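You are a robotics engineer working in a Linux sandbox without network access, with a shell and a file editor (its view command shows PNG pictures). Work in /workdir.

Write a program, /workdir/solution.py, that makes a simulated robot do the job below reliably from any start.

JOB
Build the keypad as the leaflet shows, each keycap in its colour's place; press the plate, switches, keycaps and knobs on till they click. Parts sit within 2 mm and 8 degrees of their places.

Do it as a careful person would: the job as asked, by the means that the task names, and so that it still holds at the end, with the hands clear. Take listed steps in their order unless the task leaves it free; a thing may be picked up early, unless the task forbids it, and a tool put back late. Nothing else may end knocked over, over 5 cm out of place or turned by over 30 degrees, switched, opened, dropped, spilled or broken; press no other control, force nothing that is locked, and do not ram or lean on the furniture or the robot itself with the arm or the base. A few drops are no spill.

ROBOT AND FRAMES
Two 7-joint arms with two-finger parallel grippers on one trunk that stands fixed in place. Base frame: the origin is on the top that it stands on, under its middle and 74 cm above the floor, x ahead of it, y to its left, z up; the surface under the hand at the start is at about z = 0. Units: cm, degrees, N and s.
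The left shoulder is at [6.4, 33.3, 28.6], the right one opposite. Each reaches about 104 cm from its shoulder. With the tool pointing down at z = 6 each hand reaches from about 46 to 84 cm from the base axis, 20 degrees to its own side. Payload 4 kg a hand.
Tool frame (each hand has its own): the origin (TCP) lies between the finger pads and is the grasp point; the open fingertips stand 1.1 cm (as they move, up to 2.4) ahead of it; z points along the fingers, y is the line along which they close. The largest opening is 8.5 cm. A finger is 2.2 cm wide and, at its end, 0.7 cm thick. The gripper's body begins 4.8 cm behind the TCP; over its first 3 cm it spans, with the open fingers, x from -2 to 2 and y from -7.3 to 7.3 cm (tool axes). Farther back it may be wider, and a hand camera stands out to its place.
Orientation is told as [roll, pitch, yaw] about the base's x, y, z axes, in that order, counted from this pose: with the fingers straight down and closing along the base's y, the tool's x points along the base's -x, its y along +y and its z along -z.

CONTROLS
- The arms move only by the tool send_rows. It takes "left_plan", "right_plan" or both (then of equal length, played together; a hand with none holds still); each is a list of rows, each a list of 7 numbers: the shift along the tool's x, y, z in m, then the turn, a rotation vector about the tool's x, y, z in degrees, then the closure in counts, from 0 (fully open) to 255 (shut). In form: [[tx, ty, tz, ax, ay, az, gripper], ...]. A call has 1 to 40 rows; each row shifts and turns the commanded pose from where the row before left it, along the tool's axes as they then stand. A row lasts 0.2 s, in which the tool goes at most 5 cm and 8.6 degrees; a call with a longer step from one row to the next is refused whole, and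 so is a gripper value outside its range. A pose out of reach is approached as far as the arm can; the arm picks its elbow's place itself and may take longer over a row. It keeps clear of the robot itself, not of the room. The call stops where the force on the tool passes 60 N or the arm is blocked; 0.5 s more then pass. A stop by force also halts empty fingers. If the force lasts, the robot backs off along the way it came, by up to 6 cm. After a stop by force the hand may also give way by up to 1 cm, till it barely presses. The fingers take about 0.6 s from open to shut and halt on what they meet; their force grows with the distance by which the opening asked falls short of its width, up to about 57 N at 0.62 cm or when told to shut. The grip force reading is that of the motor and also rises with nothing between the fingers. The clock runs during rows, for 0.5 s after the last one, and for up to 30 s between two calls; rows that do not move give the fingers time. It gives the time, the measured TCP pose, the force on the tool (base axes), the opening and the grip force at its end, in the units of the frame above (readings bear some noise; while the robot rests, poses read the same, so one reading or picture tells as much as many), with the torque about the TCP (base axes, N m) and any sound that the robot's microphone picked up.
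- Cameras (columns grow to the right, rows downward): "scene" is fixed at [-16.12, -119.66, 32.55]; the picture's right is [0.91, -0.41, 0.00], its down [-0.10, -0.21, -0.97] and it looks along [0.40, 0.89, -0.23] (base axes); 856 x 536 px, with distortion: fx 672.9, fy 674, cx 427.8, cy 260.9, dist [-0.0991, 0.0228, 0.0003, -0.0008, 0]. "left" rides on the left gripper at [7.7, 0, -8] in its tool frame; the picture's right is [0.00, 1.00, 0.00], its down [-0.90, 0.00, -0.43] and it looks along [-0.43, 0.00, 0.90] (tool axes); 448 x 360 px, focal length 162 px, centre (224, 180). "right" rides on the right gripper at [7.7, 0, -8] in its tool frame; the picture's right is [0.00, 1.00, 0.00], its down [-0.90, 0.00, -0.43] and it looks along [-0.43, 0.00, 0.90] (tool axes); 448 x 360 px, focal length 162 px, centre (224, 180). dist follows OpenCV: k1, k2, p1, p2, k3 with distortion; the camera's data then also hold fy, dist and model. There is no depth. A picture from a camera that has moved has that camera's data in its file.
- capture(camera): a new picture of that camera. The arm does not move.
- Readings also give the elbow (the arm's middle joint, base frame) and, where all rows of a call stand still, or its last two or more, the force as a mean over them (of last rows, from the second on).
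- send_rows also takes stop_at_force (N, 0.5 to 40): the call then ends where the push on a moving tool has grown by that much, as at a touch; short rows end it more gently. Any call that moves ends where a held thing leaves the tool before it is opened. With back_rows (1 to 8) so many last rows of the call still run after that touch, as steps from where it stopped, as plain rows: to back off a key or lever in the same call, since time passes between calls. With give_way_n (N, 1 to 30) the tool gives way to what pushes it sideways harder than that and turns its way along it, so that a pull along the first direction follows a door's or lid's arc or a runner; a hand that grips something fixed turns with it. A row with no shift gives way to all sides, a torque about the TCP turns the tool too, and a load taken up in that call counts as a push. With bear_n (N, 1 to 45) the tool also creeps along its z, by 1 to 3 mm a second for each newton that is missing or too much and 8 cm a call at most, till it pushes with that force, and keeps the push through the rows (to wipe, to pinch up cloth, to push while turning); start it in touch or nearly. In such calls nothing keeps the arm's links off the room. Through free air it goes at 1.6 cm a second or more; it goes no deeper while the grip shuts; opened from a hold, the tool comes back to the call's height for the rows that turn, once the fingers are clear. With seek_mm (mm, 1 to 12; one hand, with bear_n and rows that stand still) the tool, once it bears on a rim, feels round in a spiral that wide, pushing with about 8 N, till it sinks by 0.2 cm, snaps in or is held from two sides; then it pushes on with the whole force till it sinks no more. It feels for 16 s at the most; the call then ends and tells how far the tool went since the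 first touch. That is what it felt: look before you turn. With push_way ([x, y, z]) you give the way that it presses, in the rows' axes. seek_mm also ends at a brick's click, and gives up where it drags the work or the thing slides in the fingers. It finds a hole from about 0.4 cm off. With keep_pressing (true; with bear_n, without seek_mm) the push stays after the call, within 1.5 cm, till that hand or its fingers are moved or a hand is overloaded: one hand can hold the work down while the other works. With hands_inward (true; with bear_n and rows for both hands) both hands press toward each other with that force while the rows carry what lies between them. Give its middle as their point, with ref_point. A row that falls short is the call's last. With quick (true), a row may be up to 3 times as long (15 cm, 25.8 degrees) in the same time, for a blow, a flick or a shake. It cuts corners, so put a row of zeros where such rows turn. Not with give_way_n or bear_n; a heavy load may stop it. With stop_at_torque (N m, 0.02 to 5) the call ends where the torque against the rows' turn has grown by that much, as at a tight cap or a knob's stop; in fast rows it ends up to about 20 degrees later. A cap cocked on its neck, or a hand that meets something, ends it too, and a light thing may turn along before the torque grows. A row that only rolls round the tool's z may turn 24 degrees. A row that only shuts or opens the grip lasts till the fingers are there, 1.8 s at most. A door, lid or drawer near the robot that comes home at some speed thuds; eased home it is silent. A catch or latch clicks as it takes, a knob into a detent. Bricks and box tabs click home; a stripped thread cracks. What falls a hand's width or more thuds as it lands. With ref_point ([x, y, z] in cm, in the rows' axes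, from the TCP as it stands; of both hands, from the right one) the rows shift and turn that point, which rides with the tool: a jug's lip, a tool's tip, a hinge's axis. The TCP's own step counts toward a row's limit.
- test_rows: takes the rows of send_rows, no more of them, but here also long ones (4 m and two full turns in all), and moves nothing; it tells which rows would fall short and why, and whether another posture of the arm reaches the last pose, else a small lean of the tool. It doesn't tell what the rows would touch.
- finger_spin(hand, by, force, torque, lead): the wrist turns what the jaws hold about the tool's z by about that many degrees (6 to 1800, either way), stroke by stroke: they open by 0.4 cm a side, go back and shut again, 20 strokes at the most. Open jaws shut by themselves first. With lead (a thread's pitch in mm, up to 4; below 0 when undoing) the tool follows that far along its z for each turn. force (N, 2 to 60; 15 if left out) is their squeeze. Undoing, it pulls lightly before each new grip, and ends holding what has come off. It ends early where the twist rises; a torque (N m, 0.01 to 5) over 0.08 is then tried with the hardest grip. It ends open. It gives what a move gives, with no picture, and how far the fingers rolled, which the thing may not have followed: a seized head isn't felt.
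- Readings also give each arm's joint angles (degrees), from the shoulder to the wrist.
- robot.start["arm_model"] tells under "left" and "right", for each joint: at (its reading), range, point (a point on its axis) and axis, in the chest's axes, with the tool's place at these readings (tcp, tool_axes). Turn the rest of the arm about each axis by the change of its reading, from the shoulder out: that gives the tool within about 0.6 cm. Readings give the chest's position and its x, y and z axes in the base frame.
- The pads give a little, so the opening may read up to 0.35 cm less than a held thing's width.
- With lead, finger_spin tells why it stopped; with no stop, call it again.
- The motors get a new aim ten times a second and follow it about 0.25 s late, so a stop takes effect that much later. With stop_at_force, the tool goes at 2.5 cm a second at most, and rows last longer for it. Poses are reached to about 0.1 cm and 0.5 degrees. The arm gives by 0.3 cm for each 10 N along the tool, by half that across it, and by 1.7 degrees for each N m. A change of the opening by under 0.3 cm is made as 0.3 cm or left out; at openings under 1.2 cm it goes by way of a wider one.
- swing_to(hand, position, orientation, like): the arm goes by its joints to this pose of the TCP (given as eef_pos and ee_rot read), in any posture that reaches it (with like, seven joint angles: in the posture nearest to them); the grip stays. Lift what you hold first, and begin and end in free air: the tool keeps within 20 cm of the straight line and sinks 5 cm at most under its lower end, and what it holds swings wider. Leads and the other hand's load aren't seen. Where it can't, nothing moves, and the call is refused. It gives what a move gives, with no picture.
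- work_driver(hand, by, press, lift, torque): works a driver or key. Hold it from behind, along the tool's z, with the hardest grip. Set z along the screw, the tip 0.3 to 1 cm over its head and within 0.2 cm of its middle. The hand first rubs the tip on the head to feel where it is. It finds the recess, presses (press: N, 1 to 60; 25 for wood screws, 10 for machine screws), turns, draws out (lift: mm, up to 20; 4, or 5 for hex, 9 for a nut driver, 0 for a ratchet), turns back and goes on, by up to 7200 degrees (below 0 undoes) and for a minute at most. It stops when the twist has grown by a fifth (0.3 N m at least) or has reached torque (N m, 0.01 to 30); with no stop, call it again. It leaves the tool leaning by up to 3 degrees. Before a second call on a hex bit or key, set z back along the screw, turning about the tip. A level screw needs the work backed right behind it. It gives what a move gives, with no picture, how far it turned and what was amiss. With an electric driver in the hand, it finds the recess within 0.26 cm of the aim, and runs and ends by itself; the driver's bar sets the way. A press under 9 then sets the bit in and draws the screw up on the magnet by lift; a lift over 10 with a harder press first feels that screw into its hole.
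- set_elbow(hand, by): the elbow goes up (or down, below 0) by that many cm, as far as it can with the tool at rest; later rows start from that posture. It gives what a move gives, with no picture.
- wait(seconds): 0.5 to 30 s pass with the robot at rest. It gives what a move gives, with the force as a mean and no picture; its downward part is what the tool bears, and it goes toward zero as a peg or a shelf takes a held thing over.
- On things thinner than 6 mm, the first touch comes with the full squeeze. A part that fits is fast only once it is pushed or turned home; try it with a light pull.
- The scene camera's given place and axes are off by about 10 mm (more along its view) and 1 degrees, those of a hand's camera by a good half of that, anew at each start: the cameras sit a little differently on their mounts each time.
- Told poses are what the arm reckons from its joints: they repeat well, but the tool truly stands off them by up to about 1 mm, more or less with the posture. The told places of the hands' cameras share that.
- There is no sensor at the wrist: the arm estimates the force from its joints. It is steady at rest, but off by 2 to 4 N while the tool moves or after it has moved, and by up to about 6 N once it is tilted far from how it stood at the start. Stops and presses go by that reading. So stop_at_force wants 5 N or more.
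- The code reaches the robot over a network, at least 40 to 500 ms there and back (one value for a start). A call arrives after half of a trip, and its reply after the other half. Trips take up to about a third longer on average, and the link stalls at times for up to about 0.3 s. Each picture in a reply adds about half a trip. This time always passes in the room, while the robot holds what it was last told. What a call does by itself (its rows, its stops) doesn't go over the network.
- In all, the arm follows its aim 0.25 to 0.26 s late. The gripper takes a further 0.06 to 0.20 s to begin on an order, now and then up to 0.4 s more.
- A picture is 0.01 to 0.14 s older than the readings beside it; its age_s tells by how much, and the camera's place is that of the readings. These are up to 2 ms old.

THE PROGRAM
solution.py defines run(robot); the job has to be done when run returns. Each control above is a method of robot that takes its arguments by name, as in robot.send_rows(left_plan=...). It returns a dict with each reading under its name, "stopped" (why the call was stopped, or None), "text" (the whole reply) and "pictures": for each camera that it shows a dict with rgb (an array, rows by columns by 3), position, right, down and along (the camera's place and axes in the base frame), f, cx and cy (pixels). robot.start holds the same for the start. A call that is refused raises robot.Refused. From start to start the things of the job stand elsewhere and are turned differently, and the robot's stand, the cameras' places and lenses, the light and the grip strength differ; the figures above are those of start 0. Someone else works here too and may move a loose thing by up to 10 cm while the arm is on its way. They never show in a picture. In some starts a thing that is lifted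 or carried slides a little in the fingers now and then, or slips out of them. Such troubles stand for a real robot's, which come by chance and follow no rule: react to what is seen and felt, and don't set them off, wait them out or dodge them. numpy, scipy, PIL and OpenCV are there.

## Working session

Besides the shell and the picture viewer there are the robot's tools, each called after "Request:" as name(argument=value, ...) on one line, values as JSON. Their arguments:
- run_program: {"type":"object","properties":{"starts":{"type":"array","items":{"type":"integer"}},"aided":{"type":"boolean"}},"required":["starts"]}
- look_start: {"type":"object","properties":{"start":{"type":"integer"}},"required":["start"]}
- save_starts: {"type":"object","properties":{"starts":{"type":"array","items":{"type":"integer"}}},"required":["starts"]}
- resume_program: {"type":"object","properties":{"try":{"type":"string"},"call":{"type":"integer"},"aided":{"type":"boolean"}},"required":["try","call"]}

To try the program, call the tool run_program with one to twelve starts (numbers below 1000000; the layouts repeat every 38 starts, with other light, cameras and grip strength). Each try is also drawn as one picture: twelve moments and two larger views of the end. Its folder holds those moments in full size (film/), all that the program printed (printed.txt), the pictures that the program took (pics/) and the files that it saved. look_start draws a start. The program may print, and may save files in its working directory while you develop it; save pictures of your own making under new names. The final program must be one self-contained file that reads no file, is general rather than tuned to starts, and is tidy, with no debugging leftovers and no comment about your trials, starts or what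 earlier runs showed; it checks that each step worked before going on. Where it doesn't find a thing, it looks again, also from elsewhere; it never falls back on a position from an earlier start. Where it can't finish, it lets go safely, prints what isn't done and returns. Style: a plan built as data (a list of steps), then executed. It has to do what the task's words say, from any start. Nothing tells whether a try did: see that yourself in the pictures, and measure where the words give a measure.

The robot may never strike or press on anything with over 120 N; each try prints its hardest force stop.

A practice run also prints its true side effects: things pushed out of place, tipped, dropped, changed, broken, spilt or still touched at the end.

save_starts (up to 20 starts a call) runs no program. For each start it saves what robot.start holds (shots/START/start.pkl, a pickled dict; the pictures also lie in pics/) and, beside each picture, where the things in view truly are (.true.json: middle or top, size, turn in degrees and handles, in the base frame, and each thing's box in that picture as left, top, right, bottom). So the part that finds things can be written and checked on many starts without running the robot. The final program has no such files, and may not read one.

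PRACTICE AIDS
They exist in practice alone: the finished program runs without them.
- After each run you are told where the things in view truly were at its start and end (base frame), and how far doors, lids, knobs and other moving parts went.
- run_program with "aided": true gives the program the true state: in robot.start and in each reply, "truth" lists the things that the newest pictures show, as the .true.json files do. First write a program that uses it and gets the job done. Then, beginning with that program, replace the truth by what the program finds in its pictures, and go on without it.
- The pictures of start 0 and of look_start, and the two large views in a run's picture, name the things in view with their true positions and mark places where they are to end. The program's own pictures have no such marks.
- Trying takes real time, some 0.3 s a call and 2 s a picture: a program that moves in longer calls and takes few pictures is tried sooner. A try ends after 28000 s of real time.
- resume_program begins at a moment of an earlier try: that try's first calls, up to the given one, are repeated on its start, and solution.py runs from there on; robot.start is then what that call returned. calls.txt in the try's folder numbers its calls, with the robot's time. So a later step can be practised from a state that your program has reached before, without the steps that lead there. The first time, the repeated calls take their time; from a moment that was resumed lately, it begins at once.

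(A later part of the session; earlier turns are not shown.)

```bash
cd /workdir && ls && ls src runs
```

```text
__pycache__
crops.py
dev.py
kin0.py
mk.sh
pics
runs
shots
solution.py
src
start0
t1.py
t2.py
t3.py
t4.py
t5.py
t6.py
t7.py
t8.py
tab.py
tab2.py
tmp
v1.py
v2.py
v3.py
runs:
002_start1
004_start0
005_start0
006_start0
006_start19

src:
00_head.py
10_geom.py
20_arm.py
30_edges.py
x1.py
x2.py
x3.py
x_base.py
x_env.py
```

```bash
cd /workdir && cat src/00_head.py src/10_geom.py src/20_arm.py
```

```text
"""Builds the keypad of the leaflet with two arms and their hand cameras.

Lengths are in cm, angles in degrees, poses are 4 x 4 matrices in the base frame.
"""
import itertools
from dataclasses import dataclass, field

import cv2
import numpy as np
from scipy import ndimage
from scipy.spatial.transform import Rotation


class Trouble(Exception):
    """A step can't be done the way it was begun."""


# ---------------------------------------------------------------- geometry

X, Y, Z = np.eye(3)
DOWN = np.diag([-1.0, 1.0, -1.0])       # the tool's axes with the fingers straight down


def unit(v):
    v = np.asarray(v, float)
    return v / np.linalg.norm(v, axis=-1, keepdims=True)


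def spin(vector):
    """The rotation matrix of a rotation vector in radians."""
    return cv2.Rodrigues(np.asarray(vector, float).reshape(3, 1))[0]


def turn(axis, degrees):
    return spin(unit(axis) * np.radians(degrees))


def rotvec(R):
    return Rotation.from_matrix(R).as_rotvec()


def angle(a, b):
    return np.degrees(np.arccos(np.clip(unit(a) @ unit(b), -1, 1)))


def pose(position=(0, 0, 0), R=np.eye(3)):
    T = np.eye(4)
    T[:3, :3], T[:3, 3] = R, position
    return T


def inverse(T):
    return pose(-T[:3, :3].T @ T[:3, 3], T[:3, :3].T)


def apply(T, points):
    return np.asarray(points, float) @ T[:3, :3].T + T[:3, 3]


def shifted(T, by):
    return pose(T[:3, 3] + by, T[:3, :3])


def nudged(T, step):
    """T shifted by step[:3] and turned about its origin by step[3:] (radians), in the outer frame."""
    return pose(T[:3, 3] + step[:3], spin(step[3:]) @ T[:3, :3])


def difference(A, B):
    """The step that nudges B into A."""
    return np.r_[A[:3, 3] - B[:3, 3], rotvec(A[:3, :3] @ B[:3, :3].T)]


def apart(A, B):
    """Distance and angle between two poses."""
    step = difference(A, B)
    return np.linalg.norm(step[:3]), np.degrees(np.linalg.norm(step[3:]))


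def heading(v):
    return np.degrees(np.arctan2(v[1], v[0]))


@dataclass
class Box:
    """An obstacle: a box about the origin of its pose, with upright edges rounded by a radius."""
    name: str
    pose: np.ndarray
    half: np.ndarray
    radius: float = 0.0

    def distance(self, points):
        d = np.abs((points - self.pose[:3, 3]) @ self.pose[:3, :3]) - self.half
        flat = d[:, :2] + self.radius
        side = np.linalg.norm(np.maximum(flat, 0), axis=1) + np.minimum(flat.max(1), 0) - self.radius
        d = np.c_[side, d[:, 2]]
        return np.linalg.norm(np.maximum(d, 0), axis=1) + np.minimum(d.max(1), 0)


def box(name, frame, low, high, radius=0.0):
    """The box between two corners that are given in a frame."""
    low, high = np.array(low, float), np.array(high, float)
    return Box(name, frame @ pose((low + high) / 2), (high - low) / 2, radius)


def rod(name, a, b, radius):
    along = unit(b - a)
    side = unit(np.cross(along, X if abs(along[0]) < 0.9 else Y))
    frame = pose(a, np.c_[side, np.cross(along, side), along])
    return box(name, frame, (-radius, -radius, -radius / 2),
               (radius, radius, np.linalg.norm(b - a) + radius / 2), radius)


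def skin(low, high, spacing):
    """Points on the faces of a box."""
    ticks = [np.linspace(a, b, int(np.ceil((b - a) / spacing)) + 1) for a, b in zip(low, high)]
    points = np.stack(np.meshgrid(*ticks), -1).reshape(-1, 3)
    return points[(np.isclose(points, low) | np.isclose(points, high)).any(1)]


def clearance(points, boxes, pad=0.0, far=3.0):
    """The least gap between points (balls of radius pad) and boxes, up to far."""
    middle = points.mean(0)
    reach = np.linalg.norm(points - middle, axis=1).max() + np.max(pad)
    gap = far
    for b in boxes:
        if np.linalg.norm(b.pose[:3, 3] - middle) < reach + np.linalg.norm(b.half) + gap:
            gap = min(gap, (b.distance(points) - pad).min())
    return gap


# ---------------------------------------------------------------- the arms

def tip_reach(opening):
    """How far the fingertips stand ahead of the TCP: the fingers swing on 5.7 cm links."""
    return 2.45 - 5.715 + np.sqrt(5.715 ** 2 - (opening / 2 - 0.485) ** 2)


def closure(opening):
    """The gripper's counts for an opening."""
    return int(np.clip(round(255 * (0.715 - np.arcsin((opening / 2 - 0.485) / 5.715)) / 0.8), 0, 255))


def mirrored(points):
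    return np.vstack([points, points * (1, -1, 1)])


def finger_points(opening):
    """Points on both finger pads, in the tool frame."""
    tip, inner = tip_reach(opening), opening / 2
    return mirrored(skin((-1.1, inner, tip - 3.2), (1.1, inner + 0.75, tip), 0.4))


def palm_points(opening):
    """Points on the gripper behind the pads and on the hand's camera, in the tool frame."""
    tip, inner = tip_reach(opening), opening / 2
    links = np.vstack([skin((-1.4, inner, tip - 4.6), (1.4, inner + 1.9, tip - 3.0), 0.8),
                       skin((-2.0, inner, tip - 7.2), (2.0, inner + 3.1, tip - 4.6), 1.1),
                       skin((-2.0, 0.0, -9.0), (2.0, min(7.3, inner + 5.2), -4.8), 1.4)])
    return np.vstack([mirrored(links), skin((-3.8, -4.2, -14.2), (3.8, 4.2, -8.0), 1.9),
                      skin((6.6, -1.4, -10.6), (9.8, 1.4, -7.5), 0.8)])


class Chain:
    """The kinematics of one arm; joint angles are in radians."""

    MARGIN = np.radians([8, 8, 8, 2.0, 20, 8, 10])

    def __init__(self, model, chest):
        self.at = np.radians(model["at"])
        self.low, self.high = np.radians(model["range"]).T
        self.points = np.array(model["point"]) + chest
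        self.axes = unit(model["axis"])
        self.tool = pose(np.array(model["tcp"]) + chest,
                         Rotation.from_matrix(np.array(model["tool_axes"]).T).as_matrix())
        self.shoulder = np.r_[self.points[0, :2], self.points[1, 2]]
        self.upper = np.linalg.norm(self.points[3] - self.points[1])
        self.fore = np.linalg.norm(self.points[5] - self.points[3])
        self.hand = np.linalg.norm(self.tool[:3, 3] - self.points[5])
        _, _, axes = self.forward(np.zeros(7))
        self.sense = np.sign(axes.sum(1))       # each joint's way round, with the arm upright

    def forward(self, q):
        """The tool's pose, and a point and the direction of each joint's axis."""
        R, t = np.eye(3), np.zeros(3)
        points, axes = np.empty((7, 3)), np.empty((7, 3))
        for i, (point, axis) in enumerate(zip(self.points, self.axes)):
            points[i], axes[i] = R @ point + t, R @ axis
            R = R @ spin(axis * (q[i] - self.at[i]))
            t = points[i] - R @ point
        return pose(t, R) @ self.tool, points, axes

    def step(self, q, T, free=np.ones(7)):
        """The smallest change of the free joints toward a pose, and the error before it."""
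        now, points, axes = self.forward(q)
        J = np.vstack([np.cross(axes, now[:3, 3] - points).T / 100, axes.T]) * free
        error = difference(T, now) * (0.01, 0.01, 0.01, 1, 1, 1)
        return q + J.T @ np.linalg.solve(J @ J.T + 1e-6 * np.eye(6), error), np.linalg.norm(error)

    def comfortable(self, q):
        """Clear of the joints' ends, and of a straight elbow or wrist."""
        inside = np.all(q > self.low + self.MARGIN) and np.all(q < self.high - self.MARGIN)
        return inside and q[3] > np.radians(16) and q[5] > np.radians(11)

    def solve(self, T, swivel=0.0):
        """The elbow-up posture for a pose, with the upper arm rolled by swivel, or None."""
        reach = T[:3, 3] - self.hand * T[:3, 2] - self.shoulder
        span = np.linalg.norm(reach)
        bend = (span ** 2 - self.upper ** 2 - self.fore ** 2) / (2 * self.upper * self.fore)
        if not np.cos(self.high[3]) < bend < 0.98:
            return None
        bend, roll = np.arccos(bend), np.radians(swivel)
        out, side = self.fore * np.sin(bend) * np.array([np.cos(roll), np.sin(roll)])
        level = np.linalg.norm(reach[:2])
        if abs(side) >= level:
            return None
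        pan = np.arctan2(reach[1], reach[0]) - np.arcsin(side / level)
        lift = (np.arctan2(np.sqrt(level ** 2 - side ** 2), reach[2])
                - np.arctan2(out, self.upper + self.fore * np.cos(bend)))
        W = (spin(Z * pan) @ spin(Y * lift) @ spin(Z * roll) @ spin(Y * bend)).T @ T[:3, :3] @ turn(Z, 180)
        q = self.sense * [pan, lift, roll, bend, np.arctan2(W[1, 2], W[0, 2]),
                          np.arccos(np.clip(W[2, 2], -1, 1)), np.arctan2(W[2, 1], -W[2, 0])]
        for _ in range(8):
            q, error = self.step(q, T, np.array([1, 1, 0, 1, 1, 1, 1]))
            if error < 2e-4:
                return q if self.comfortable(q) else None
        return None

    def follow(self, q, poses):
        """The postures in which the arm runs through poses, or None where it can't."""
        postures = []
        for T in poses:
            for _ in range(3):
                q, error = self.step(q, T)
            if error > 1e-3 or np.any(q < self.low + 0.01) or np.any(q > self.high - 0.01):
                return None
            postures.append(q)
        return postures

    def links(self, q):
        """The shoulder, elbow, wrist and flange."""
        _, points, _ = self.forward(q)
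        return self.shoulder, points[3], points[5], points[6]


def between(A, B, step, degrees=7.5):
    """Poses on the straight way from A (left out) to B."""
    distance, turned = apart(A, B)
    count = max(1, int(np.ceil(max(distance / step, turned / degrees))))
    return [nudged(A, difference(B, A) * (i + 1) / count) for i in range(count)]


class Hand:
    """One arm with its gripper and camera."""

    LINK = 5.0          # the radius of the arm's links

    def __init__(self, robot, name):
        self.robot, self.name = robot, name
        self.chain = Chain(robot.start["arm_model"][name], np.array(robot.start["chest position"]))
        self.read(robot.start)
        self.aim = self.pose            # the commanded pose
        self.counts = 0
        self.load = np.empty((0, 3))    # points on what it holds, in the tool frame
        self.mount = np.eye(4)          # the camera's true pose in the frame of its told one
        self.calibrated = False

    def read(self, reply):
        def get(key):
            return np.array(reply[f"{self.name}_{key}"], float)
        self.pose = pose(get("eef_pos"), Rotation.from_euler("xyz", get("ee_rot"), True).as_matrix() @ DOWN)
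        self.q = np.radians(get("joint angles"))
        self.force, self.opening = get("wrist_force"), float(get("width"))
        self.reply = reply

    def body(self):
        """The arm as obstacles for the other one."""
        joints = self.chain.links(self.q)
        return [rod(self.name, a, b, self.LINK) for a, b in zip(joints, joints[1:])] + [
            box(self.name, self.pose, (-4.5, -7.3, -15), (10, 7.3, 2.5))]

    def gap(self, T, q, boxes, opening=None):
        """The least gap between the arm, with its load, and boxes."""
        opening = self.opening if opening is None else opening
        _, elbow, wrist, flange = joints = self.chain.links(q)
        arm = np.vstack([np.linspace(joints[0], elbow, 9)[3:], np.linspace(elbow, wrist, 10),
                         np.linspace(wrist, flange, 7)])
        hand = apply(T, np.vstack([finger_points(opening), palm_points(opening), self.load]))
        return min(clearance(hand, boxes), clearance(arm, boxes, self.LINK))

    def send(self, poses, **options):
        """Runs one row for each pose; tells why it stopped, if it did."""
        for first in range(0, len(poses), 40):
            rows = []
            for T in poses[first:first + 40]:
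                move = inverse(self.aim) @ T
                rows.append([*map(float, np.r_[move[:3, 3] / 100, np.degrees(rotvec(move[:3, :3]))]), self.counts])
                self.aim = T
            self.read(self.robot.send_rows(**{f"{self.name}_plan": rows}, **options))
            if self.reply["stopped"]:
                self.aim = self.pose
                return self.reply["stopped"]
        return None

    def line(self, T, step=2.0, **options):
        return self.send(between(self.aim, T, step) + [T], **options)

    def grip(self, opening):
        self.counts = closure(opening)
        self.send([self.aim])

    def route(self, goal, q_goal, boxes, margin=0.5):
        """Poses that take the tool up, across by the joints and down to goal, clear of boxes; or None."""
        for height in (0.0, 7.0, 11.0, 15.0, 20.0, 26.0):
            tops = [shifted(T, Z * max(0.0, height - T[2, 3])) for T in (self.aim, goal)]
            rise, descent = between(self.aim, tops[0], 2.0), between(goal, tops[1], 2.0)
            up, down = self.chain.follow(self.q, rise), self.chain.follow(q_goal, descent)
            if up is None or down is None:
                continue
            count = int(np.abs(down[-1] - up[-1]).max() / np.radians(2.5)) + 1
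            across = list(np.linspace(up[-1], down[-1], count + 1)[1:-1])
            way = rise + [self.chain.forward(q)[0] for q in across] + descent[::-1] + [goal]
            postures = up + across + down[::-1] + [q_goal]
            ends = min(self.gap(self.aim, self.q, boxes), self.gap(goal, q_goal, boxes))
            needs = [min(margin, ends - 0.1)] * len(way)
            if apart(*tops)[0] > 3 or apart(*tops)[1] > 15:
                needs[len(rise):len(rise) + len(across)] = [margin + 0.7] * len(across)
            if all(self.gap(T, q, boxes) >= need for T, q, need in zip(way, postures, needs)):
                return self.rows_along(way, corners=(len(rise) - 1, len(rise) + len(across)))
        return None

    def rows_along(self, way, corners):
        """Thins a dense way out to rows, with a pause at each corner so that the arm doesn't cut it."""
        rows, last = [], self.aim
        for i, T in enumerate(way):
            if i + 1 < len(way) and i not in corners:
                distance, turned = apart(last, way[i + 1])
                if distance < 3.5 and turned < 7.5:
                    continue
            if max(apart(last, T)) > 1e-3:
                rows += between(last, T, 3.5) + [T] * (i in corners)
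                last = T
        return rows + [way[-1]]

    def travel(self, goal, q_goal, boxes):
        way = self.route(goal, q_goal, boxes)
        if way is None:
            raise Trouble(f"the {self.name} hand finds no free way")
        stopped = self.send(way)
        if stopped:
            raise Trouble(stopped)
```

```bash
cd /workdir && cat src/30_edges.py src/x_env.py src/x3.py dev.py mk.sh
```

```text
# ---------------------------------------------------------------- pictures, and the long flat parts in them

def spread(shift, degrees):
    """The covariance of a pose step."""
    return np.diag(np.r_[np.broadcast_to(shift, 3), np.radians(np.broadcast_to(degrees, 3))] ** 2)


def lever(arm):
    """Maps a pose step about one point to the same step about the point at arm from it."""
    M = np.eye(6)
    M[:3, 3:] = np.cross(np.eye(3), arm).T
    return M


def sample(image, pixels):
    grid = np.asarray(pixels, np.float32)
    flat = grid.reshape(-1, 2)
    width = 512
    padded = np.zeros((-(-len(flat) // width) * width, 2), np.float32)
    padded[:len(flat)] = flat
    values = cv2.remap(image, padded.reshape(-1, width, 2), None, cv2.INTER_LINEAR)
    return values.reshape(len(padded), -1)[:len(flat)].reshape(grid.shape[:-1] + image.shape[2:])


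class Shot:
    """A picture of a hand camera."""

    def __init__(self, picture, hand):
        self.hand, self.opening = hand, hand.opening
        self.rgb = np.asarray(picture["rgb"], np.float32) / 255
        self.f, self.centre = picture["f"], np.array([picture["cx"], picture["cy"]]) - 0.5
        axes = Rotation.from_matrix(np.c_[picture["right"], picture["down"], picture["along"]]).as_matrix()
        self.told = pose(picture["position"], axes)
        self.tool = hand.pose
        self.free = self.unhidden()

    @property
    def camera(self):
        return self.told @ self.hand.mount

    def project(self, points, camera=None):
        local = apply(inverse(self.camera if camera is None else camera), points)
        return self.f * local[..., :2] / np.maximum(local[..., 2:], 0.5) + self.centre

    def rays(self, pixels):
        local = (np.asarray(pixels, float) - self.centre) / self.f
        return unit(np.concatenate([local, np.ones_like(local[..., :1])], -1) @ self.camera[:3, :3].T)

    def flow(self, points, pivot):
        """How the pixels of points move with a pose step about pivot (n x 2 x 6)."""
        camera = self.camera
        local = apply(inverse(camera), points)
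        slope = np.zeros((len(points), 2, 3))
        slope[:, 0, 0] = slope[:, 1, 1] = 1
        slope[:, :, 2] = -local[:, :2] / local[:, 2:]
        shift = (slope * (self.f / local[:, 2, None, None])) @ camera[:3, :3].T
        return np.concatenate([shift, np.cross((points - pivot)[:, None], shift)], 2)

    def unhidden(self):
        """1 where the picture shows the room, 0 at its rim and where it may show the gripper."""
        free = np.zeros(self.rgb.shape[:2], np.uint8)
        free[2:-2, 2:-2] = 1
        tip, inner = tip_reach(self.opening), self.opening / 2
        pieces = [skin((-1.1, inner, tip - 4), (1.1, inner + 0.75, tip), 9),
                  skin((-1.4, inner, tip - 5), (1.4, inner + 1.9, tip - 3.4), 9),
                  skin((-2, inner, -5.5), (2, inner + 5, tip - 4.6), 9), skin((-2, 0, -6), (2, 7.3, -4.8), 9)]
        for piece in pieces:
            for side in (1, -1):
                pixels = self.project(apply(self.tool, piece * (1, side, 1)))
                cv2.fillConvexPoly(free, cv2.convexHull(np.round(pixels).astype(np.int32)), 0)
        slack = 2 if self.hand.calibrated else 9
        return cv2.erode(free, np.ones((2 * slack + 1,) * 2, np.uint8), borderValue=1).astype(np.float32)

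    def sees(self, points):
        ahead = apply(inverse(self.camera), points)[..., 2] > 1
        return ahead & (sample(self.free, self.project(points)) > 0.99)

    def doubt(self, pivot):
        """The covariance, about pivot, that the error of the told pose adds to what this picture tells."""
        arm = lever(pivot - self.camera[:3, 3])
        return arm @ (spread(0.03, 0.06) if self.hand.calibrated else spread(0.6, 0.7)) @ arm.T


@dataclass
class Rim:
    """Points on an outline of a flat part. Walls go down from top to foot; normals point out of the stuff."""
    points: np.ndarray
    normals: np.ndarray
    top: float
    foot: float
    contrast: tuple             # the mix of red, green and blue that grows along the normals
    wall: str                   # where the wall shows, the edge to use: "top", "foot" or "none"


def oblong(centre, half, corner, spacing, hole=False):
    """Points and normals on the straight sides of a rectangle."""
    points, normals = [], []
    for axis, sign in itertools.product((0, 1), (1, -1)):
        length = half[1 - axis] - corner
        normal, along = np.eye(2)[axis] * sign, np.eye(2)[1 - axis]
        gap = spacing if length > 3 else min(spacing, 0.2)
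        for t in np.linspace(-length, length, int(2 * length / gap) + 2):
            points.append(centre + normal * half[axis] + along * t)
            normals.append(-normal if hole else normal)
    return np.array(points), np.array(normals)


def round_hole(centre, radius):
    ring = np.array([(np.cos(a), np.sin(a)) for a in np.radians(np.arange(15, 360, 30))])
    return centre + radius * ring, -ring


def joined(outlines):
    return [np.vstack(part) for part in zip(*outlines)]


# The frame of each long part lies in the middle of its underside, with y along its length.
KEYS = np.arange(2.5, -3, -1) * 2.1         # along the row, from the leaflet's left to its right
SHAFTS = (8.2, -8.2)
PINS = (10.0, -10.0)
CASE_HEIGHT, BOARD_HEIGHT, PLATE_HEIGHT = 1.2, 0.16, 0.52
DARKER, BRIGHTER = (-0.33, -0.34, -0.33), (0.33, 0.34, 0.33)

RIMS = {
    "circuit board": [
        Rim(*oblong((0, 0), (2.2, 10.7), 0.45, 0.35), BOARD_HEIGHT, 0, (1, -0.7, 0), "foot"),
        Rim(*joined(round_hole((0, y), 0.245) for y in KEYS), BOARD_HEIGHT, 0, DARKER, "top")],
    "plate": [
        Rim(*oblong((0, 0), (2.3, 10.8), 0.55, 0.35), PLATE_HEIGHT, 0, (0.5, 0, -1), "none"),
        Rim(*joined(oblong((0, y), (0.71, 0.71), 0.2, 0.25, True) for y in KEYS), PLATE_HEIGHT, 0, DARKER, "none"),
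        Rim(*joined(oblong((0, y), (0.68, 0.68), 0.2, 0.25, True) for y in SHAFTS), PLATE_HEIGHT, 0, DARKER, "none")],
    "case": [
        Rim(*oblong((0, 0), (2.3, 10.8), 0.55, 0.35), CASE_HEIGHT, 0.2, (1, 0, -0.3), "foot"),
        Rim(*oblong((0, 0), (1.5, 8.5), 0.3, 0.35, True), CASE_HEIGHT, 0.3, DARKER, "top")],
}


def rim_edges(shot, T, rims, reach, blind):
    """Looks for the rims within reach (px) of where T puts them.

    Gives their points, their normals in the picture, how far off each edge lies, and how clear it is.
    """
    steps = np.arange(-reach - 1, reach + 1.01, 0.5)
    eye = apply(inverse(T), shot.camera[:3, 3])
    found = []
    for rim in rims:
        wall = np.einsum("ij,ij->i", eye[:2] - rim.points, rim.normals) / max(eye[2] - rim.top, 0.1)
        local = np.c_[rim.points, np.where((wall > 0) & (rim.wall == "foot"), rim.foot, rim.top)]
        points, out = apply(T, local), np.c_[rim.normals, np.zeros(len(local))] @ T[:3, :3].T
        pixels = shot.project(points)
        along = unit(shot.project(points + 0.01 * np.cross(T[:3, 2], out)) - pixels + 1e-9)
        normal = shot.project(points + 0.01 * out) - pixels + 1e-9
        normal = unit(normal - along * np.einsum("ij,ij->i", normal, along)[:, None])
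        use = shot.sees(points) & ((wall < 0.03) | (rim.wall != "none")) & ~blind(points)
        lines = pixels[use, None] + steps[:, None] * normal[use, None]
        if not use.any():
            continue
        channel = shot.rgb @ np.float32(rim.contrast)
        profile = sum(sample(channel, lines + k * along[use, None]) for k in (-0.6, 0, 0.6)) / 3
        slope = profile[:, 2:] - profile[:, :-2]
        best = 1 + np.argmax((slope * np.exp(-0.5 * (steps[1:-1] / reach) ** 2))[:, 1:-1], 1)
        left, peak, right = (slope[np.arange(len(best)), best + k] for k in (-1, 0, 1))
        offset = steps[1 + best] + 0.25 * np.clip((right - left) / np.maximum(2 * peak - left - right, 1e-6), -2, 2)
        found.append((points[use], normal[use], offset, np.clip((peak - 0.012) / 0.05, 0, 1)))
    return [np.concatenate(part) for part in zip(*found)]


@dataclass
class Sighting:
    """What one picture tells of a part: its pose, the information on it, and the share that matched."""
    shot: Shot
    pose: np.ndarray
    information: np.ndarray
    match: float

    def weight(self):
        """The information, less what the error of the told camera pose takes away."""
        H = self.information
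        return H @ np.linalg.inv(np.eye(6) + self.shot.doubt(self.pose[:3, 3]) @ H)


def sight_rims(shot, name, guess, doubt, blind=lambda points: np.zeros(len(points), bool)):
    """Fits a long part to one picture, from a guess with that covariance."""
    prior = np.linalg.inv(doubt + shot.doubt(guess[:3, 3]))
    depth = np.linalg.norm(guess[:3, 3] - shot.camera[:3, 3])
    reach = max(2.5, 2.0 * np.sqrt(np.linalg.inv(prior)[0, 0]) * shot.f / depth)
    T, H, pull, match = guess, np.zeros((6, 6)), np.zeros(6), 0.0
    for reach in np.maximum(2.0, reach * 0.65 ** np.arange(8)):
        edges = rim_edges(shot, T, RIMS[name], round(2 * reach) / 2, blind)
        if not edges or len(edges[0]) < 20:
            return Sighting(shot, guess, np.zeros((6, 6)), 0.0)
        points, normal, offset, clear = edges
        J = np.einsum("ni,nij->nj", normal, shot.flow(points, T[:3, 3]))
        step = np.zeros(6)
        for width in np.linspace(reach, reach / 3, 5):
            weight = clear / (1 + ((offset - J @ step) / width) ** 2) ** 2 / (0.2 * reach) ** 2
            H = J.T @ (J * weight[:, None])
            step = np.linalg.solve(H + prior, J.T @ (weight * offset) + prior @ difference(guess, T))
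        pull = J.T @ (weight * (offset - J @ step))
        match = np.mean((np.abs(offset - J @ step) < 0.7) & (clear > 0.2))
        T = nudged(T, step)
    return Sighting(shot, nudged(T, np.linalg.solve(H + prior / 100, pull)), H, match)


def fuse(sightings, guess, doubt):
    """The pose that agrees best with sightings and with a guess of that covariance."""
    H, pull = np.linalg.inv(doubt), np.zeros(6)
    for s in sightings:
        H, pull = H + s.weight(), pull + s.weight() @ difference(s.pose, guess)
    return nudged(guess, np.linalg.solve(H, pull))


def calibrate(hand, shots, poses, doubts):
    """Finds how a camera sits on its hand, and with it the poses of the long parts, from several sides."""
    names = list(poses)
    guesses, poses = dict(poses), dict(poses)
    for _ in range(3):
        H = np.zeros((6 + 6 * len(names),) * 2)
        pull = np.zeros(len(H))
        H[:6, :6] = np.linalg.inv(spread(0.7, 0.8))
        pull[:6] = H[:6, :6] @ difference(np.eye(4), hand.mount)
        sightings = [(k, sight_rims(shot, name, poses[name], spread(0.1, 0.3) if hand.calibrated else doubts[name]))
                     for shot in shots for k, name in enumerate(names)]
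        sightings = [(k, s) for k, s in sightings if s.match > 0.55]
        hand.calibrated = True
        for k, name in enumerate(names):
            own = slice(6 + 6 * k, 12 + 6 * k)
            H[own, own] = np.linalg.inv(doubts[name])
            pull[own] = H[own, own] @ difference(guesses[name], poses[name])
        rows = []
        for k, s in sightings:
            J = np.zeros((6, len(H)))
            J[:, 6 + 6 * k:12 + 6 * k] = np.eye(6)
            J[:, :6] = -lever(s.pose[:3, 3] - s.shot.camera[:3, 3]) @ np.kron(np.eye(2), s.shot.told[:3, :3])
            rows.append((J, s.weight(), difference(s.pose, poses[names[k]])))
        trust = np.ones(len(rows))
        for _ in range(6):
            step = np.linalg.solve(H + sum(t * J.T @ W @ J for t, (J, W, _) in zip(trust, rows)),
                                   pull + sum(t * J.T @ W @ r for t, (J, W, r) in zip(trust, rows)))
            misfit = np.array([(r - J @ step) @ W @ (r - J @ step) for J, W, r in rows])
            trust = 1 / (1 + misfit / 20)
        hand.mount = nudged(hand.mount, step[:6])
        for k, name in enumerate(names):
            poses[name] = nudged(poses[name], step[6 + 6 * k:12 + 6 * k])
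    return poses, [s for (_, s), t in zip(sightings, trust) if t > 0.3]


import pickle, time
CAM_P=np.array([7.7,0,-8.])
def facing(yaw,tilt=0,side=0):
    return turn(Z,yaw)@turn(Y,-tilt)@turn(X,side)@DOWN
def view(P,yaw,tilt,dist,beta=12,side=0):
    R=facing(yaw,tilt,side); ray=R@turn(Y,beta-25.5)@Z
    return pose(np.array(P)-dist*ray-R@CAM_P,R)
def env(dy=0):
    I=np.eye(4); K=pose((0,dy,0))
    return [box('table',I,(-10,-110,-5),(56,100,0)),box('board',K,(16,-75,0),(35,-11,3)),
      box('pcb',K,(29,-42,0),(33.6,-19,4.9)),
      box('leaflet',K@pose((35.5,-43,0),turn(Y,33)),(-0.5,-23,0),(6,23,32)),
      box('back',I,(52,-75,0),(60,100,37)),box('sign',K,(45,8,0),(52,45,45)),box('motors',K,(10,4,0),(45,60,8)),
      box('feeder',K,(15.5,-92,0),(31,-79.4,7.7)),
      box('rbase',pose((6,-33,0)),(-5,-5,0),(5,5,34),5),box('lbase',pose((6,33,0)),(-5,-5,0),(5,5,34),5),
      box('post',I,(-13,-6.5,0),(7.5,6.5,13)),rod('pole',np.array([0,0,12.]),np.array([-16,0,80.]),2.5)]
class Lab:
    def __init__(s,robot):
        s.r=robot; s.h={n:Hand(robot,n) for n in('left','right')}; s.shots=[]
        t=[x for x in robot.start['truth'] if x['name']=='keypad circuit board'][0]
        s.dy=t['centre'][1]+30.4; s.env=env(s.dy)
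    def boxes(s,n): return s.env+s.h['left' if n=='right' else 'right'].body()
    def go(s,n,T,quiet=False,sw=(0,20,-20,40,-40),margin=0.5):
        h=s.h[n]; B=s.boxes(n)
        for w in sw:
            q=h.chain.solve(T,w)
            if q is None or h.gap(T,q,B)<margin: continue
            try: h.travel(T,q,B)
            except Trouble as e: print('trouble',e); return False
            if not quiet: print(n,'t',h.reply['t'],np.round(T[:3,3],1),'err',np.round(difference(h.pose,T)*[1,1,1,57,57,57],2),'dq',np.round(np.degrees(h.q-q)))
            return True
        print('no posture',n,np.round(T[:3,3],1)); return False
    def snap(s,n,tag='',cam=None):
        r=s.r.capture(camera=cam or n); h=s.h[n]
        s.shots.append({'tag':tag,'cam':cam or n,'pic':r['pictures'][cam or n],'truth':r.get('truth'),'pose':h.pose,'aim':h.aim,'q':h.q,'opening':h.opening,'poses':{k:v.pose for k,v in s.h.items()}})
    def save(s): pickle.dump(s.shots,open('shots.pkl','wb'))
def run(robot):
    t0=time.time()
    L=Lab(robot); dy=L.dy
    L.go('left',pose((32,10,28),facing(-90-45)))
    n='right'
    for y in (-76,-63,-50,-37,-24):
        for x,yaw,tilt,d in ((30,180,5,21),(17,180,15,20)):
            if L.go(n,view((x,y+dy,1),yaw,tilt,d)): L.snap(n,'survey')
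    for P,yaw,tilt,d in (((31.3,-30,2.4),90,0,16),((31.3,-32,2.4),270,0,16),((31.3,-30,2.4),135,20,14),((31.3,-30,2.4),225,20,14),((31.3,-32,2.4),45,-15,15),((31.3,-32,2.4),315,-15,15),((31.3,-34,2.4),90,25,13),((31.3,-28,2.4),270,25,13),
         ((31.3,-55,2.4),90,0,15),((31.3,-55,2.4),270,0,15),((31.3,-55,2.4),0,0,15),((21.7,-43,2),180,20,14),((21.7,-50,2),90,15,12),((21.7,-50,2),270,-20,11),((21.7,-37,2),180,30,11),((21.7,-37,2),270,-25,12),((26,-60,2),0,40,11),((26,-55,2),60,45,10),((24,-54,2),90,45,8)):
        if L.go(n,view(np.array(P)+(0,dy,0),yaw,tilt,d)): L.snap(n,'cal')
    L.go(n,view((24,-66+dy,1),90,0,16))
    for w in (8.5,6,4.6,3,2,1.5,0):
        L.h[n].grip(w); print(w,L.h[n].counts,L.h[n].opening,L.h[n].reply['right_grip_force']); L.snap(n,'fingers')
    L.h[n].grip(8.5)
    L.go(n,pose((20,-68,25),facing(90)))
    n='left'
    for y in (-5,-18,-31):
        for x,yaw,tilt,d in ((32,0,0,21),(19,0,-10,20),(25,180,0,20)):
            if L.go(n,view((x,y+dy,1),yaw,tilt,d)): L.snap(n,'survey')
    for P,yaw,tilt,d in (((31.3,-30,2.4),90,0,16),((31.3,-32,2.4),-60,0,16),((31.3,-30,2.4),0,0,15),((31.3,-30,2.4),180,0,17),((31.3,-32,2.4),45,-15,15),((31.3,-30,2.4),-45,25,13),((31.3,-28,2.4),90,-25,13),((31.3,-28,2.4),0,35,11),((21.7,-37,2),90,-15,12)):
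        if L.go(n,view(np.array(P)+(0,dy,0),yaw,tilt,d)): L.snap(n,'cal')
    L.go(n,view((20,-8+dy,1),0,0,16))
    for w in (8.5,3,0):
        L.h[n].grip(w); print(w,L.h[n].counts,L.h[n].opening); L.snap(n,'fingers')
    L.h[n].grip(3)
    # the hands look at each other
    L.go('left',pose((30,-22,20),facing(0)))
    for yaw in (0,90,180):
        L.go('left',pose((30,-22,20),facing(yaw)))
        if L.go('right',view((30,-22,26),90,55,25,beta=10)): L.snap('right','other')
    L.save(); print('real',time.time()-t0)
import pickle,time,glob,sys
for f in sorted(glob.glob('src/[0-9][0-9]_*.py')): exec(compile(open(f).read(),f,'exec'))
np.set_printoptions(precision=3,suppress=True,linewidth=200)
class FH:
    def __init__(s,n): s.name=n; s.mount=np.eye(4); s.calibrated=False
def load(path):
    S=pickle.load(open(path,'rb')); H={n:FH(n) for n in('left','right')}
    for s in S:
        if s['cam']=='scene': continue
        h=H[s['cam']]; h.pose=s['poses'][s['cam']]; h.opening=s['opening']; s['shot']=Shot(s['pic'],h)
    return S,H
def deg(d): return d*np.array([1,1,1,57.3,57.3,57.3])
def montage(ims,n):
    h,w=ims[0].shape[:2]; rows=(len(ims)+n-1)//n
    W=np.zeros((rows*h,n*w,3),np.uint8)
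    for i,im in enumerate(ims): W[i//n*h:(i//n+1)*h,i%n*w:(i%n+1)*w]=im
    return W
def bgr(shot,k=1): return cv2.resize((shot.rgb[:,:,::-1]*255).astype(np.uint8),None,fx=k,fy=k,interpolation=cv2.INTER_CUBIC)
#!/bin/bash
cd /workdir; cat "$@" > solution.py; python3 -m py_compile solution.py
```

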